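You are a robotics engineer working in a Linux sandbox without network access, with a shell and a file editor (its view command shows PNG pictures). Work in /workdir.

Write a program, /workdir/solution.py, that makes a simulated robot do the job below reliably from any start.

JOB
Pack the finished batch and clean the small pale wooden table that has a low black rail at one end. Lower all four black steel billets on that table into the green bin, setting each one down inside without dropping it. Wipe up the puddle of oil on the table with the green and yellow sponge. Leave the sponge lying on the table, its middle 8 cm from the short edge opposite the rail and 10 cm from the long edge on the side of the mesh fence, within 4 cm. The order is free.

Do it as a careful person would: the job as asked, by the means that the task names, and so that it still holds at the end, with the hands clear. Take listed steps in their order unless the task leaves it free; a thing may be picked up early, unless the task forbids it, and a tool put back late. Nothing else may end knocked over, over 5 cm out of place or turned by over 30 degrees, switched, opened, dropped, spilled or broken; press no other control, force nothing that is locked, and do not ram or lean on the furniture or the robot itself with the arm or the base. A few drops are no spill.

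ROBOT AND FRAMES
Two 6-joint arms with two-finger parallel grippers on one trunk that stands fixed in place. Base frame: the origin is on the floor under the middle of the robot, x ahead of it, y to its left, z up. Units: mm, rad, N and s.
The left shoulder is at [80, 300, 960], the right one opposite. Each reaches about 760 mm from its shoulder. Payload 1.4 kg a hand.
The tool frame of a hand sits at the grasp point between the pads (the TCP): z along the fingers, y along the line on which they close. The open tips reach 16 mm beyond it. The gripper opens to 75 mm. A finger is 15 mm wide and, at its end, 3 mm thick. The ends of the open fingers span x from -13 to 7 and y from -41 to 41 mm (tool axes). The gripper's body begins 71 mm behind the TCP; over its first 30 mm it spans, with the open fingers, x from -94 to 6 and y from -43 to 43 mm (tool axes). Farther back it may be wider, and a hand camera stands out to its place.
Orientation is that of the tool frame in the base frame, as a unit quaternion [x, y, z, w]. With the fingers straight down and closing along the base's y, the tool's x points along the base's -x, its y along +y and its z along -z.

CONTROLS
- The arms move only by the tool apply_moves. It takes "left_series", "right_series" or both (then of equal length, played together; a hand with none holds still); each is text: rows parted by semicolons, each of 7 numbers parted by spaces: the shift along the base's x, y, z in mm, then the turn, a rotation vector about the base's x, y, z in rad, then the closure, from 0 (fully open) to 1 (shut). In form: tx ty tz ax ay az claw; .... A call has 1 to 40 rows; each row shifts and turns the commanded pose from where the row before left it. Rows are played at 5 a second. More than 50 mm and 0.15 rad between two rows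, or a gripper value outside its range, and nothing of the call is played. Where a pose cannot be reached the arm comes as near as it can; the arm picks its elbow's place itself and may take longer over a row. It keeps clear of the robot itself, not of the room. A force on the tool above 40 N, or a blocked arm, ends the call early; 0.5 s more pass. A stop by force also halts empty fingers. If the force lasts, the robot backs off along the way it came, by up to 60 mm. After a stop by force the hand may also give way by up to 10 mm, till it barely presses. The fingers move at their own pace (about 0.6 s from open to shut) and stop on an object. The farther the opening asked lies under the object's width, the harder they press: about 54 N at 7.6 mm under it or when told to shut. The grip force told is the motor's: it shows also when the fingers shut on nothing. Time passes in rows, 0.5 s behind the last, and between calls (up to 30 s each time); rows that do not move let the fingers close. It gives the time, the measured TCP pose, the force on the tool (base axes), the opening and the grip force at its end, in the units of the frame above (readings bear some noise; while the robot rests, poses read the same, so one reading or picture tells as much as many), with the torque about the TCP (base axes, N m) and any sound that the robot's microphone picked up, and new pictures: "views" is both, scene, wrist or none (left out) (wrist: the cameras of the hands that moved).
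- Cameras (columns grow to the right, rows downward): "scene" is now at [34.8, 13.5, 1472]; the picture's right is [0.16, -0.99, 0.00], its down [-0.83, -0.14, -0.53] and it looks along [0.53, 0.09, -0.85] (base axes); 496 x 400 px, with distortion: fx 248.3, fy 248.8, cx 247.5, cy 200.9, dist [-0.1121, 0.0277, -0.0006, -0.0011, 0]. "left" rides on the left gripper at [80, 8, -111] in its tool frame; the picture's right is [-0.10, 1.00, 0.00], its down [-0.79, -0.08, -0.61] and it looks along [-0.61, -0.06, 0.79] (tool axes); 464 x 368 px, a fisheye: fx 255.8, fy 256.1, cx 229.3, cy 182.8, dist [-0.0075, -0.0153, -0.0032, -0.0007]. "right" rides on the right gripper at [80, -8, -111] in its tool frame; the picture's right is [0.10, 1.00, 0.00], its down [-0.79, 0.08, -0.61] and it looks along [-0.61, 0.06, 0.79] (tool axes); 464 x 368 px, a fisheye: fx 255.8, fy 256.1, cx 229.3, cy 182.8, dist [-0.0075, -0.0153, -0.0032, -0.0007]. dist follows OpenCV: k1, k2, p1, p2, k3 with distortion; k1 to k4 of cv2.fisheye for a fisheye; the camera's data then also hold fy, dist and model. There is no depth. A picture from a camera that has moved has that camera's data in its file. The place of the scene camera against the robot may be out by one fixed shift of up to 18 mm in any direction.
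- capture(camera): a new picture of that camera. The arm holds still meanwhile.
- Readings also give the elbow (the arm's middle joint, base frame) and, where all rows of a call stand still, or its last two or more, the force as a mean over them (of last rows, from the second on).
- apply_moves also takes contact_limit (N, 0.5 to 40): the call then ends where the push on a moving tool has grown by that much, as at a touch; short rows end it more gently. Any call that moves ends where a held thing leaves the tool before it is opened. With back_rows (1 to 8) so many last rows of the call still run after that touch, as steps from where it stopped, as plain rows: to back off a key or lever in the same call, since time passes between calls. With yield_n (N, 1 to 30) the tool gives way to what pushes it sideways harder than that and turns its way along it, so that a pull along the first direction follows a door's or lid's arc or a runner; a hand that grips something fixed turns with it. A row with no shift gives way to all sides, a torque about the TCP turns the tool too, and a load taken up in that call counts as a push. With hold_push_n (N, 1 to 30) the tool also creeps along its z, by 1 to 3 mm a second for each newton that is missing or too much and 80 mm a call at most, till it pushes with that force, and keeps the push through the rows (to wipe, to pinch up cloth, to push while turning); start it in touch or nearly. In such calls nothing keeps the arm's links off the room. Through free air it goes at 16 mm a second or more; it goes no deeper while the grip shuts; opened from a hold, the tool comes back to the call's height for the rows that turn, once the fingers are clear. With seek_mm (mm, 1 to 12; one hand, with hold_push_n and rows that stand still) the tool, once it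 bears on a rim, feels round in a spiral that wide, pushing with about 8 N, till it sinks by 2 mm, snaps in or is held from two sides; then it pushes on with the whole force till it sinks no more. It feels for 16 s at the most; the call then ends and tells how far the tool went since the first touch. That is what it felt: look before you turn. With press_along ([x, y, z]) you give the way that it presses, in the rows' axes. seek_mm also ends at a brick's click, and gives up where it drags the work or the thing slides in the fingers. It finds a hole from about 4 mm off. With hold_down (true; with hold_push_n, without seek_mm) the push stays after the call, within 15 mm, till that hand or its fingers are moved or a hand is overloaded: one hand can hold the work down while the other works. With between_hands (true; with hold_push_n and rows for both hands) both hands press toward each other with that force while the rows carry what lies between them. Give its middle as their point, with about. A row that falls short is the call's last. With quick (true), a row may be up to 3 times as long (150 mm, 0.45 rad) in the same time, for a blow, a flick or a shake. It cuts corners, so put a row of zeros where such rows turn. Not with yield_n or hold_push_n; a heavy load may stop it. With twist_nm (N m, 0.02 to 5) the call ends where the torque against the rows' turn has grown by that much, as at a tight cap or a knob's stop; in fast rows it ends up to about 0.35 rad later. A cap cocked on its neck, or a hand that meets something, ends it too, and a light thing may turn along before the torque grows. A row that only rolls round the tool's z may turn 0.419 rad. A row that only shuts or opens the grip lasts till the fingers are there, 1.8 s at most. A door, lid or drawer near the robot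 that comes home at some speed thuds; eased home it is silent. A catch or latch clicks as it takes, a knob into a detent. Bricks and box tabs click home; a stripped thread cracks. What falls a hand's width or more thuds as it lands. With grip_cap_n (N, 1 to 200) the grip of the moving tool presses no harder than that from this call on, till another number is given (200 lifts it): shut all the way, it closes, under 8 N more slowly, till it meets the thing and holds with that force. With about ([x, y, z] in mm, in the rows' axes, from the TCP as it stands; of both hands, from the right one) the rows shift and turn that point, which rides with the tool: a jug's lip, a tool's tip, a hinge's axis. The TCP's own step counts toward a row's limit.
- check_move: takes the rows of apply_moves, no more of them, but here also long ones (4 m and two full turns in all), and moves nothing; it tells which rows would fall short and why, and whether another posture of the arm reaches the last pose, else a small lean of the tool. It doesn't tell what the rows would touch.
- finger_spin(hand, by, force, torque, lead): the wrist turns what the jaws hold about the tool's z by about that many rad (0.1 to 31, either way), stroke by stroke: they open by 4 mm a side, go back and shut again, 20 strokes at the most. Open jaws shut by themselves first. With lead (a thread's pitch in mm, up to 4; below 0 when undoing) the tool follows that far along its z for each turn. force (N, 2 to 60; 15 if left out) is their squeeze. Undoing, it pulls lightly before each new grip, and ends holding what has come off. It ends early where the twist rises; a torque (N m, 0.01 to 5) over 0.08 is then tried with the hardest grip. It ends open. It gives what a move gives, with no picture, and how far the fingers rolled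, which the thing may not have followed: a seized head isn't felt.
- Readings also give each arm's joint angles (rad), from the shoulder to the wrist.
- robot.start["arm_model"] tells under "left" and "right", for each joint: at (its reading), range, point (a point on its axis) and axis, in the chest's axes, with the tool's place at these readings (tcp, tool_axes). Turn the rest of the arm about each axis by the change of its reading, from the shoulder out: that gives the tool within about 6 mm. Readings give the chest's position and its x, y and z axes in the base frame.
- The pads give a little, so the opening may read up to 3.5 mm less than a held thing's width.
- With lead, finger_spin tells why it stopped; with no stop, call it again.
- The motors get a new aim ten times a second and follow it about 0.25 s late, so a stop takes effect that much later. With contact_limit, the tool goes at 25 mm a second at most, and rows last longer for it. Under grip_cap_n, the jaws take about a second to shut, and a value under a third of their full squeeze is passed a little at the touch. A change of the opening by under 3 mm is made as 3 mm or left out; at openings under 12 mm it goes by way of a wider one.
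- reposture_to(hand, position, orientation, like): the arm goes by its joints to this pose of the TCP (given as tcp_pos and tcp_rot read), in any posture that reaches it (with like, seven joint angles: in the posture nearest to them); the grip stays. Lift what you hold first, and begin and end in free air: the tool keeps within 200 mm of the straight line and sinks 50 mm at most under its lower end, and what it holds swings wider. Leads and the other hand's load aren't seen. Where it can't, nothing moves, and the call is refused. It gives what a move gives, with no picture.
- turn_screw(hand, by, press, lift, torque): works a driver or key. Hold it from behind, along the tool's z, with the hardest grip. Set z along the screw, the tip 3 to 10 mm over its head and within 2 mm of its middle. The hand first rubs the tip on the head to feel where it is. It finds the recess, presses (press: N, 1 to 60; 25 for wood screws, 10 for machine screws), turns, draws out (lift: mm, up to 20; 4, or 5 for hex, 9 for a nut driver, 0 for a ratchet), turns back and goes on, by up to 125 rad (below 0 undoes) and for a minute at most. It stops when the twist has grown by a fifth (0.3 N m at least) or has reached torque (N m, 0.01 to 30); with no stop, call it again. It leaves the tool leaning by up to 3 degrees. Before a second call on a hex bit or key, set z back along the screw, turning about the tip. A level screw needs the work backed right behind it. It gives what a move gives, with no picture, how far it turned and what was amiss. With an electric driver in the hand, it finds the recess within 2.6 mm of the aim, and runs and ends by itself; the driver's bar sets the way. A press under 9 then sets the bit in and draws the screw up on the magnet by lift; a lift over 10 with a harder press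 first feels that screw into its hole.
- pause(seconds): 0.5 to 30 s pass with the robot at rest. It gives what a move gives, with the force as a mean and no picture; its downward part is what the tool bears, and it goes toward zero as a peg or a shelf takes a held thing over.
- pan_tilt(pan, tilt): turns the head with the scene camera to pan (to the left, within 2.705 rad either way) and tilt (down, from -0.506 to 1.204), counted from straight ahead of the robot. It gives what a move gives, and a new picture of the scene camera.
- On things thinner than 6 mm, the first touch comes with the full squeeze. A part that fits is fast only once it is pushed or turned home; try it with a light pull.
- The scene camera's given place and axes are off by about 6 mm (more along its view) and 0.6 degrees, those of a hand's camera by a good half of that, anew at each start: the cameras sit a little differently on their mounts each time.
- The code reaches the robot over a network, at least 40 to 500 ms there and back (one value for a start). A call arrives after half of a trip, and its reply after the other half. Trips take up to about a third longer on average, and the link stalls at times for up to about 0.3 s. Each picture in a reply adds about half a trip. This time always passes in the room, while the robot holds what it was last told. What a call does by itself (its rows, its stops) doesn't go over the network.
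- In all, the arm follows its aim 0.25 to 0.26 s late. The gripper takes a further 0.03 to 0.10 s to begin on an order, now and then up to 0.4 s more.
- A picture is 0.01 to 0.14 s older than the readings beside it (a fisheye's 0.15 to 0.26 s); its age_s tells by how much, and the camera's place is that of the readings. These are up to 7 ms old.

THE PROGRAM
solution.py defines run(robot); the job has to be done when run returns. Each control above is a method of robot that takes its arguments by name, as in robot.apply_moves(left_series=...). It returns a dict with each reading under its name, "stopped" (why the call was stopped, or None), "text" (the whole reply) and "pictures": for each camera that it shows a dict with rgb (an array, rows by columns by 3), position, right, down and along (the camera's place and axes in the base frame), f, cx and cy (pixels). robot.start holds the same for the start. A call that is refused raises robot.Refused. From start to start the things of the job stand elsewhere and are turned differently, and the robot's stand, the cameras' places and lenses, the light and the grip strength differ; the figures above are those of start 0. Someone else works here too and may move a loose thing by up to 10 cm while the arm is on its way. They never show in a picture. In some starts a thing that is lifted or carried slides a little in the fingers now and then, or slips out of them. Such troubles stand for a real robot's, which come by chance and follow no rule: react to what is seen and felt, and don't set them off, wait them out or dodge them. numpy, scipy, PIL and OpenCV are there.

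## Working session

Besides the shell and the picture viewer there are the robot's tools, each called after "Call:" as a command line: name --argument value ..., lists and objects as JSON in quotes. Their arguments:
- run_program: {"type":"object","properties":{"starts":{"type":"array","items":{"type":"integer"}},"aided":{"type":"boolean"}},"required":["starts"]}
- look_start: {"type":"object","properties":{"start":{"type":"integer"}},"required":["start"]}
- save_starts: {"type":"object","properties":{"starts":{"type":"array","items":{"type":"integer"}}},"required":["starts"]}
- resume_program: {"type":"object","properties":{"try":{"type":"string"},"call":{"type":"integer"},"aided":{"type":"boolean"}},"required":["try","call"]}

Start 0 reads:
time: 0.0
left_tcp_pos: [397.2, 298.3, 885.5]
left_tcp_rot: [0.004, 1.0, 0.0, 0.001]
left_contact_force: [0.3, -0.5, 0.4]
left_ft_torque: [-0.02, 0.0, 0.0]
left_opening: 74.9
left_grasp_force: 0.1
left_joint angles: [0.005, 0.466, 0.0, 1.627, 1.047, 1.571, -0.003]
left_elbow: [198.1, 299.1, 1196.0]
right_tcp_pos: [399.8, -299.9, 884.7]
right_tcp_rot: [-0.005, 1.0, -0.004, 0.005]
right_contact_force: [-0.2, 0.0, -0.6]
right_ft_torque: [0.0, -0.01, 0.01]
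right_opening: 74.9
right_grasp_force: 0.0
right_joint angles: [0.003, 0.468, 0.0, 1.627, 1.037, 1.578, -0.005]
right_elbow: [198.9, -298.9, 1196.1]
chest position: [-0.0, -0.0, 960.0]
chest axes: [[1.0, 0.0, 0.0], [0.0, 1.0, 0.0], [0.0, 0.0, 1.0]]
head pan, tilt: [0.166, 1.009]
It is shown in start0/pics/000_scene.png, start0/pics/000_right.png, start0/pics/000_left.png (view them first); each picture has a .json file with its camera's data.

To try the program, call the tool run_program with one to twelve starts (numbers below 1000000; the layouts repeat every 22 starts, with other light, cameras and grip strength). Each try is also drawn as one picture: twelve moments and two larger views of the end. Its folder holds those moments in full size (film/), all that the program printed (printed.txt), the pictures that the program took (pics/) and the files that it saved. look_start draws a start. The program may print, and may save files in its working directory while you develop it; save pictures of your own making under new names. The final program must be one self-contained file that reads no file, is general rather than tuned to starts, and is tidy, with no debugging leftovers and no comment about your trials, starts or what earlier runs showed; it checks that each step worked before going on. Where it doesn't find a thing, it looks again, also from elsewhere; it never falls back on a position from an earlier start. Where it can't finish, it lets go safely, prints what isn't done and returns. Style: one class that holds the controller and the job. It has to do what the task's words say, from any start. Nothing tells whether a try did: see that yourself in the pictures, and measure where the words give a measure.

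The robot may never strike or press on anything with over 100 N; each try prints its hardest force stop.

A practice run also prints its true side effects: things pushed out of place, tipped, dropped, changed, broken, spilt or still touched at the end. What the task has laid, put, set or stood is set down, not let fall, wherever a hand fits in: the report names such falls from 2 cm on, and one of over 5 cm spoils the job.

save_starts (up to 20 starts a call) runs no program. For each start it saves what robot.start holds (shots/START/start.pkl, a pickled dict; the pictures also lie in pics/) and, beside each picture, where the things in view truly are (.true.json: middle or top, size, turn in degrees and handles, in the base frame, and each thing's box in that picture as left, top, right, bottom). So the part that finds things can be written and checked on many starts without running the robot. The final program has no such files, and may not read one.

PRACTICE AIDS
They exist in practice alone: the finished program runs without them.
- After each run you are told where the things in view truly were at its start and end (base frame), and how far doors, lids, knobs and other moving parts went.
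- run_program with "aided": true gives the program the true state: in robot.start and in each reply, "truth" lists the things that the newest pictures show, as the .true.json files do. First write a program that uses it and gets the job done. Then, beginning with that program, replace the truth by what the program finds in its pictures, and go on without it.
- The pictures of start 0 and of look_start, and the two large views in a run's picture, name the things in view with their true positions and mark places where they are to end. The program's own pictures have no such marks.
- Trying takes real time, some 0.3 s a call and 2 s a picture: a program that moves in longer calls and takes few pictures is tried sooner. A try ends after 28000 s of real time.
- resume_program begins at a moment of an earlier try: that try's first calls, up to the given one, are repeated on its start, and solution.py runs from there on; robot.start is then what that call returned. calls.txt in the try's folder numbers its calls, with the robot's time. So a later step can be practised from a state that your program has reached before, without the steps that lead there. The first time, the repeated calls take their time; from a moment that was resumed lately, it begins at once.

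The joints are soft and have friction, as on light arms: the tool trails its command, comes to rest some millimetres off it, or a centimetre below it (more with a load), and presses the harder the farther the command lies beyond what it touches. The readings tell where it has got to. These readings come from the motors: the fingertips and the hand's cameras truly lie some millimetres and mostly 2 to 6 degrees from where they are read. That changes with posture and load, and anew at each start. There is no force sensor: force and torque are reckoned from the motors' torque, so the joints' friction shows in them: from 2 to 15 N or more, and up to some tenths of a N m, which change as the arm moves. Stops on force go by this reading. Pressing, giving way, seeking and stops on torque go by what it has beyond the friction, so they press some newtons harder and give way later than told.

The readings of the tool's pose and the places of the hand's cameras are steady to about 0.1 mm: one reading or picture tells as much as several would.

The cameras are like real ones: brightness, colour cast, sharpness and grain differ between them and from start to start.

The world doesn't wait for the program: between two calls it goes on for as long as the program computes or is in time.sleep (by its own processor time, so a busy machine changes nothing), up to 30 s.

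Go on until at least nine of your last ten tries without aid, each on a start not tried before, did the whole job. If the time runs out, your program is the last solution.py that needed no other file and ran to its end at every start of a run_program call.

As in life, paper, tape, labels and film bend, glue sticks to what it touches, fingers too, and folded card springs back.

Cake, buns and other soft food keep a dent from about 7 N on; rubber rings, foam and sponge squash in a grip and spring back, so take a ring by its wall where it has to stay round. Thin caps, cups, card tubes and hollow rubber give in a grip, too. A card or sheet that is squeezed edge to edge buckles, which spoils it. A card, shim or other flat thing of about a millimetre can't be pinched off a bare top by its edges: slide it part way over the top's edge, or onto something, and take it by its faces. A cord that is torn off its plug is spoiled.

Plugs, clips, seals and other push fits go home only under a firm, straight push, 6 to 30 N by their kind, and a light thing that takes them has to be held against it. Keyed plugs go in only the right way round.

```bash
cd /workdir; ls -laR . | head -50; cat start0/pics/*.json; nproc; python3 -c "import cv2, scipy, numpy; print(cv2.__version__, scipy.__version__, numpy.__version__)"
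```

```text
.:
total 16
drwxr-xr-x  4 agent agent 4096 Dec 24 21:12 .
drwxr-xr-x 22 root  root  4096 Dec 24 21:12 ..
drwxr-xr-x  2 agent agent 4096 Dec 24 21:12 pics
drwxr-xr-x  3 agent agent 4096 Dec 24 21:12 start0

./pics:
total 8
drwxr-xr-x 2 agent agent 4096 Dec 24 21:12 .
drwxr-xr-x 4 agent agent 4096 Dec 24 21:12 ..

./start0:
total 12
drwxr-xr-x 3 agent agent 4096 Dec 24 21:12 .
drwxr-xr-x 4 agent agent 4096 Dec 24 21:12 ..
drwxr-xr-x 2 agent agent 4096 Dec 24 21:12 pics

./start0/pics:
total 808
drwxr-xr-x 2 agent agent   4096 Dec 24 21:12 .
drwxr-xr-x 3 agent agent   4096 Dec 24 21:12 ..
-rw-r--r-- 1 agent agent    274 Jan  1  1970 000_left.json
-rw-r--r-- 1 agent agent 228890 Jan  1  1970 000_left.png
-rw-r--r-- 1 agent agent    274 Jan  1  1970 000_right.json
-rw-r--r-- 1 agent agent 260659 Jan  1  1970 000_right.png
-rw-r--r-- 1 agent agent    274 Jan  1  1970 000_scene.json
-rw-r--r-- 1 agent agent 312367 Jan  1  1970 000_scene.png
{"position": [317.3, 306.1, 996.3], "right": [0.1043, 0.9946, -0.0002], "down": [0.7857, -0.0823, 0.6131], "along": [0.6098, -0.0641, -0.79], "f": 255.8, "cx": 229.3, "cy": 182.8, "fy": 256.1, "dist": [-0.0075, -0.0153, -0.0032, -0.0007], "model": "fisheye", "age_s": 0.172}{"position": [318.4, -307.4, 994.1], "right": [-0.1084, 0.9941, -0.0087], "down": [0.7795, 0.0904, 0.6198], "along": [0.617, 0.0604, -0.7847], "f": 255.8, "cx": 229.3, "cy": 182.8, "fy": 256.1, "dist": [-0.0075, -0.0153, -0.0032, -0.0007], "model": "fisheye", "age_s": 0.21}{"position": [34.8, 13.5, 1472.0], "right": [0.1645, -0.9864, 0.0], "down": [-0.8342, -0.1391, -0.5336], "along": [0.5263, 0.0878, -0.8457], "f": 248.3, "cx": 247.5, "cy": 200.9, "fy": 248.8, "dist": [-0.1121, 0.0277, -0.0006, -0.0011, 0], "model": "radial", "age_s": 0.045}2
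4.12.0 1.16.1 2.3.5
```

View /workdir/start0/pics/000_scene.png

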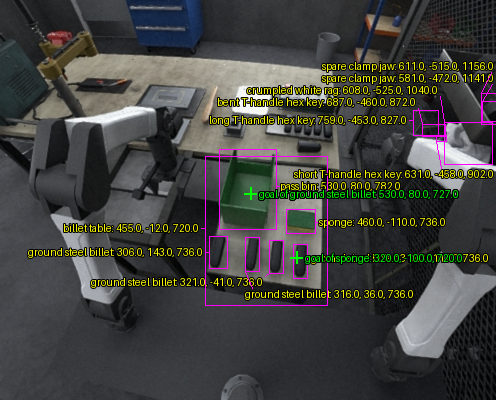

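View /workdir/start0/pics/000_right.png

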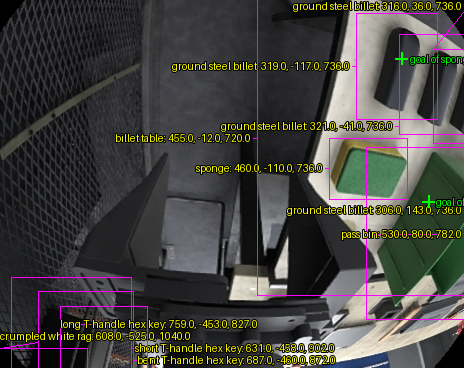

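View /workdir/start0/pics/000_left.png

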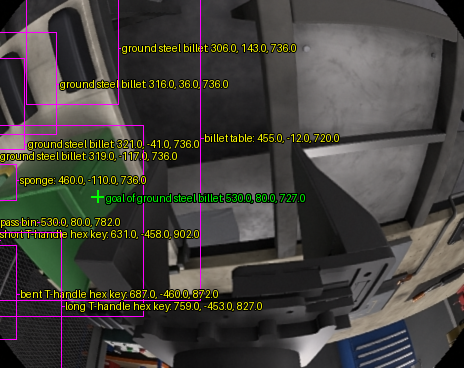

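Call:
save_starts --starts '[0,1,2,3,4,5,6,7,8,9,10,11,12,13,14,15,16,17,18,19]'

```text
shots/0: start.pkl, pics/000_scene.true.json, pics/000_right.true.json, pics/000_left.true.json
shots/1: start.pkl, pics/000_scene.true.json, pics/000_right.true.json, pics/000_left.true.json
shots/2: start.pkl, pics/000_scene.true.json, pics/000_right.true.json, pics/000_left.true.json
shots/3: start.pkl, pics/000_scene.true.json, pics/000_right.true.json, pics/000_left.true.json
shots/4: start.pkl, pics/000_scene.true.json, pics/000_right.true.json, pics/000_left.true.json
shots/5: start.pkl, pics/000_scene.true.json, pics/000_right.true.json, pics/000_left.true.json
shots/6: start.pkl, pics/000_scene.true.json, pics/000_right.true.json, pics/000_left.true.json
shots/7: start.pkl, pics/000_scene.true.json, pics/000_right.true.json, pics/000_left.true.json
shots/8: start.pkl, pics/000_scene.true.json, pics/000_right.true.json, pics/000_left.true.json
shots/9: start.pkl, pics/000_scene.true.json, pics/000_right.true.json, pics/000_left.true.json
shots/10: start.pkl, pics/000_scene.true.json, pics/000_right.true.json, pics/000_left.true.json
shots/11: start.pkl, pics/000_scene.true.json, pics/000_right.true.json, pics/000_left.true.json
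shots/12: start.pkl, pics/000_scene.true.json, pics/000_right.true.json, pics/000_left.true.json
shots/13: start.pkl, pics/000_scene.true.json, pics/000_right.true.json, pics/000_left.true.json
shots/14: start.pkl, pics/000_scene.true.json, pics/000_right.true.json, pics/000_left.true.json
shots/15: start.pkl, pics/000_scene.true.json, pics/000_right.true.json, pics/000_left.true.json
shots/16: start.pkl, pics/000_scene.true.json, pics/000_right.true.json, pics/000_left.true.json
shots/17: start.pkl, pics/000_scene.true.json, pics/000_right.true.json, pics/000_left.true.json
shots/18: start.pkl, pics/000_scene.true.json, pics/000_right.true.json, pics/000_left.true.json
shots/19: start.pkl, pics/000_scene.true.json, pics/000_right.true.json, pics/000_left.true.json
```

Call:
save_starts --starts '[20,21,22,23,24,25,26,27,28,29,30,31,32,33,34,35,36,37,38,39]'

```text
shots/20: start.pkl, pics/000_scene.true.json, pics/000_right.true.json, pics/000_left.true.json
shots/21: start.pkl, pics/000_scene.true.json, pics/000_right.true.json, pics/000_left.true.json
shots/22: start.pkl, pics/000_scene.true.json, pics/000_right.true.json, pics/000_left.true.json
shots/23: start.pkl, pics/000_scene.true.json, pics/000_right.true.json, pics/000_left.true.json
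shots/24: start.pkl, pics/000_scene.true.json, pics/000_right.true.json, pics/000_left.true.json
shots/25: start.pkl, pics/000_scene.true.json, pics/000_right.true.json, pics/000_left.true.json
shots/26: start.pkl, pics/000_scene.true.json, pics/000_right.true.json, pics/000_left.true.json
shots/27: start.pkl, pics/000_scene.true.json, pics/000_right.true.json, pics/000_left.true.json
shots/28: start.pkl, pics/000_scene.true.json, pics/000_right.true.json, pics/000_left.true.json
shots/29: start.pkl, pics/000_scene.true.json, pics/000_right.true.json, pics/000_left.true.json
shots/30: start.pkl, pics/000_scene.true.json, pics/000_right.true.json, pics/000_left.true.json
shots/31: start.pkl, pics/000_scene.true.json, pics/000_right.true.json, pics/000_left.true.json
shots/32: start.pkl, pics/000_scene.true.json, pics/000_right.true.json, pics/000_left.true.json
shots/33: start.pkl, pics/000_scene.true.json, pics/000_right.true.json, pics/000_left.true.json
shots/34: start.pkl, pics/000_scene.true.json, pics/000_right.true.json, pics/000_left.true.json
shots/35: start.pkl, pics/000_scene.true.json, pics/000_right.true.json, pics/000_left.true.json
shots/36: start.pkl, pics/000_scene.true.json, pics/000_right.true.json, pics/000_left.true.json
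shots/37: start.pkl, pics/000_scene.true.json, pics/000_right.true.json, pics/000_left.true.json
shots/38: start.pkl, pics/000_scene.true.json, pics/000_right.true.json, pics/000_left.true.json
shots/39: start.pkl, pics/000_scene.true.json, pics/000_right.true.json, pics/000_left.true.json
```

```bash
cd /workdir; ls -R shots/0; cat shots/0/pics/000_scene.true.json; python3 -c "
import pickle
d=pickle.load(open('shots/0/start.pkl','rb'))
for k,v in d.items():
    if k=='pictures':
        for c,p in v.items(): print(c,{a:(b if a!='rgb' else b.shape) for a,b in p.items()})
    else: print(k,':',v)
"
```

```text
shots/0:
pics
start.pkl

shots/0/pics:
000_left.json
000_left.png
000_left.true.json
000_right.json
000_right.png
000_right.true.json
000_scene.json
000_scene.png
000_scene.true.json
{"time_s": 0.0, "things": [{"name": "ground steel billet", "centre": [319.0, -117.0, 736.0], "size": [33.0, 99.0, 33.0], "yaw": 90.0, "tilt": 0, "foot_top_z": [720.0, 753.0], "box": [293, 244, 307, 278]}, {"name": "pass bin", "centre": [530.0, 80.0, 782.0], "size": [150.0, 235.0, 125.0], "yaw": 90.0, "tilt": 0, "foot_top_z": [720.0, 845.0], "handles": [[644.0, 80.0, 785.0]], "box": [219, 149, 276, 229]}, {"name": "ground steel billet", "centre": [321.0, -41.0, 736.0], "size": [33.0, 99.0, 33.0], "yaw": 90.0, "tilt": 0, "foot_top_z": [720.0, 753.0], "box": [269, 240, 283, 273]}, {"name": "ground steel billet", "centre": [316.0, 36.0, 736.0], "size": [33.0, 99.0, 33.0], "yaw": 90.0, "tilt": 0, "foot_top_z": [720.0, 753.0], "box": [245, 237, 259, 271]}, {"name": "ground steel billet", "centre": [306.0, 143.0, 736.0], "size": [33.0, 99.0, 33.0], "yaw": 90.0, "tilt": 0, "foot_top_z": [720.0, 753.0], "box": [209, 236, 227, 268]}, {"name": "sponge", "centre": [460.0, -110.0, 736.0], "corners":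 [[430.0, -65.0, 723.0], [430.0, -155.0, 723.0], [490.0, -155.0, 723.0], [490.0, -65.0, 749.0]], "top_z": 752.0, "box": [286, 209, 315, 233]}, {"name": "billet table", "top": [455.0, -12.0, 720.0], "size": [331.0, 413.0], "yaw": 90.0, "box": [205, 156, 327, 305]}, {"name": "short T-handle hex key", "centre": [631.0, -458.0, 902.0], "size": [78.0, 7.0, 233.0], "yaw": 125.0, "tilt": 0, "foot_top_z": [785.0, 1018.0], "box": [436, 135, 446, 141]}, {"name": "bent T-handle hex key", "centre": [687.0, -460.0, 872.0], "size": [84.0, 7.0, 293.0], "yaw": 110.0, "tilt": 0, "foot_top_z": [725.0, 1018.0], "box": [422, 124, 445, 136]}, {"name": "crumpled white rag", "centre": [608.0, -525.0, 1040.0], "corners": [[528.0, -548.0, 1038.0], [645.0, -573.0, 1012.0], [685.0, -491.0, 1038.0], [544.0, -491.0, 1033.0]], "top_z": 1069.0, "own_corners": [[645.0, -573.0, 1012.0], [654.0, -511.0, 1016.0], [584.0, -498.0, 1012.0], [573.0, -541.0, 1018.0]], "lies_open": 0.43, "box": [444, 122, 492, 164]}, {"name": "spare clamp jaw", "centre": [581.0, -472.0, 1141.0], "size": [32.0, 30.0, 66.0], "yaw": 88.0, "tilt": 0, "foot_top_z": [1108.0, 1174.0], "box": [482, 101, 502, 121]}, {"name": "long T-handle hex key", "centre": [759.0, -453.0, 827.0], "size": [72.0, 8.0, 383.0], "yaw": 102.0, "tilt": 0, "foot_top_z": [635.0, 1018.0], "box": [413, 110, 438, 135]}, {"name": "spare clamp jaw", "centre": [611.0, -515.0, 1156.0], "size": [32.0, 40.0, 95.0], "yaw": 98.0, "tilt": 0, "foot_top_z": [1108.0, 1203.0], "box": [481, 93, 502, 124]}]}stopped : None
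text : time: 0.0
left_tcp_pos: [397.2, 298.3, 885.5]
left_tcp_rot: [0.004, 1.0, 0.0, 0.001]
left_contact_force: [0.3, -0.5, 0.4]
left_ft_torque: [-0.02, 0.0, 0.0]
left_opening: 74.9
left_grasp_force: 0.1
left_joint angles: [0.005, 0.466, 0.0, 1.627, 1.047, 1.571, -0.003]
left_elbow: [198.1, 299.1, 1196.0]
right_tcp_pos: [399.8, -299.9, 884.7]
right_tcp_rot: [-0.005, 1.0, -0.004, 0.005]
right_contact_force: [-0.2, 0.0, -0.6]
right_ft_torque: [0.0, -0.01, 0.01]
right_opening: 74.9
right_grasp_force: 0.0
right_joint angles: [0.003, 0.468, 0.0, 1.627, 1.037, 1.578, -0.005]
right_elbow: [198.9, -298.9, 1196.1]
chest position: [-0.0, -0.0, 960.0]
chest axes: [[1.0, 0.0, 0.0], [0.0, 1.0, 0.0], [0.0, 0.0, 1.0]]
head pan, tilt: [0.166, 1.009]
time : 0.0
left_tcp_pos : [397.2, 298.3, 885.5]
left_tcp_rot : [0.004, 1.0, 0.0, 0.001]
left_contact_force : [0.3, -0.5, 0.4]
left_ft_torque : [-0.02, 0.0, 0.0]
left_opening : 74.9
left_grasp_force : 0.1
left_joint angles : [0.005, 0.466, 0.0, 1.627, 1.047, 1.571, -0.003]
left_elbow : [198.1, 299.1, 1196.0]
right_tcp_pos : [399.8, -299.9, 884.7]
right_tcp_rot : [-0.005, 1.0, -0.004, 0.005]
right_contact_force : [-0.2, 0.0, -0.6]
right_ft_torque : [0.0, -0.01, 0.01]
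right_opening : 74.9
right_grasp_force : 0.0
right_joint angles : [0.003, 0.468, 0.0, 1.627, 1.037, 1.578, -0.005]
right_elbow : [198.9, -298.9, 1196.1]
chest position : [-0.0, -0.0, 960.0]
chest axes : [[1.0, 0.0, 0.0], [0.0, 1.0, 0.0], [0.0, 0.0, 1.0]]
head pan, tilt : [0.166, 1.009]
scene {'position': array([  34.8,   13.5, 1472. ]), 'right': array([ 0.1645, -0.9864,  0.    ]), 'down': array([-0.8342, -0.1391, -0.5336]), 'along': array([ 0.5263,  0.0878, -0.8457]), 'f': 248.3, 'cx': 247.5, 'cy': 200.9, 'fy': 248.8, 'dist': array([-0.1121,  0.0277, -0.0006, -0.0011,  0.    ]), 'model': 'radial', 'age_s': 0.045, 'rgb': (400, 496, 3)}
right {'position': array([ 318.4, -307.4,  994.1]), 'right': array([-0.1084,  0.9941, -0.0087]), 'down': array([0.7795, 0.0904, 0.6198]), 'along': array([ 0.617 ,  0.0604, -0.7847]), 'f': 255.8, 'cx': 229.3, 'cy': 182.8, 'fy': 256.1, 'dist': array([-0.0075, -0.0153, -0.0032, -0.0007]), 'model': 'fisheye', 'age_s': 0.21, 'rgb': (368, 464, 3)}
left {'position': array([317.3, 306.1, 996.3]), 'right': array([ 1.043e-01,  9.946e-01, -2.000e-04]), 'down': array([ 0.7857, -0.0823,  0.6131]), 'along': array([ 0.6098, -0.0641, -0.79  ]), 'f': 255.8, 'cx': 229.3, 'cy': 182.8, 'fy': 256.1, 'dist': array([-0.0075, -0.0153, -0.0032, -0.0007]), 'model': 'fisheye', 'age_s': 0.172, 'rgb': (368, 464, 3)}
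arm_model : {'left': {'at': [0.00506, 0.46548, 0.0, 1.627, 1.04737, 1.57097, -0.00332], 'range': [[-2.58309, 3.01942], [-1.53589, 2.05949], [0.0, 0.0], [0.03491, 3.05433], [-1.53589, 1.53589], [0.03491, 3.10669], [-2.05949, 2.05949]], 'point': [[60.0, 300.0, -40.9], [80.0, 299.9, 0.0], [80.0, 299.9, 0.0], [198.5, 299.3, 235.9], [440.8, 298.1, 165.8], [480.4, 297.9, 91.9], [441.0, 298.1, 56.5]], 'axis': [[0.0, 0.0, -1.0], [0.005, 1.0, 0.0], [0.0, 0.0, 0.0], [0.005, 1.0, 0.0], [0.005, 1.0, 0.0], [1.0, -0.005, 0.0018], [-0.0018, -0.0001, 1.0]], 'slides': [False, False, False, False, False, False, False], 'tcp': [397.2, 298.5, -74.5], 'tool_axes': [[-1.0, 0.0083, -0.0018], [0.0083, 1.0, 0.0001], [0.0018, 0.0001, -1.0]]}, 'right': {'at': [0.00419, 0.46722, 0.0, 1.62612, 1.03707, 1.57778, -0.00541], 'range': [[-2.58309, 3.01942], [-1.53589, 2.05949], [0.0, 0.0], [0.03491, 3.05433], [-1.53589, 1.53589], [0.03491, 3.10669], [-2.05949, 2.05949]], 'point': [[60.0, -300.0, -40.9], [80.0, -299.9, 0.0], [80.0, -299.9, 0.0], [198.9, -299.4, 235.7], [441.2, -298.4, 165.4], [481.5, -298.3, 91.8], [442.4, -298.7, 56.1]], 'axis': [[0.0, 0.0, 1.0], [-0.0041, 1.0, 0.0], [0.0, 0.0, 0.0], [-0.0041, 1.0, 0.0], [-0.0041, 1.0, 0.0], [-0.9999, -0.0041, -0.011], [0.011, -0.0069, -0.9999]], 'slides': [False, False, False, False, False, False, False], 'tcp': [399.8, -300.0, -75.4], 'tool_axes': [[-0.9999, -0.0094, -0.011], [-0.0094, 0.9999, -0.007], [0.011, -0.0069, -0.9999]]}}
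```

```bash
cd /workdir; mkdir -p dev; cat > dev/mont.py <<'E'
import cv2, numpy as np, sys
def mont(files, out, cols=3, scale=1.0, crop=None, labels=None):
    ims=[]
    for i,f in enumerate(files):
        im=cv2.imread(f) if isinstance(f,str) else f
        if crop: im=im[crop[1]:crop[3],crop[0]:crop[2]]
        im=cv2.resize(im,None,fx=scale,fy=scale,interpolation=cv2.INTER_CUBIC)
        cv2.putText(im,str(labels[i] if labels else (f if isinstance(f,str) else i)),(3,14),cv2.FONT_HERSHEY_SIMPLEX,0.45,(0,255,255),1)
        ims.append(im)
    h=max(i.shape[0] for i in ims); w=max(i.shape[1] for i in ims)
    rows=(len(ims)+cols-1)//cols
    M=np.zeros((rows*h,cols*w,3),np.uint8)
    for k,im in enumerate(ims):
        M[k//cols*h:k//cols*h+im.shape[0],k%cols*w:k%cols*w+im.shape[1]]=im
    cv2.imwrite(out,M)
E
python3 -c "
import sys; sys.path.insert(0,'dev')
from mont import *
mont([f'shots/{i}/pics/000_scene.png' for i in range(12)],'dev/m0.png',cols=4,labels=list(range(12)))
mont([f'shots/0/pics/000_scene.png'],'dev/m1.png',cols=1,scale=3)
"
```

```text
(no output)
```

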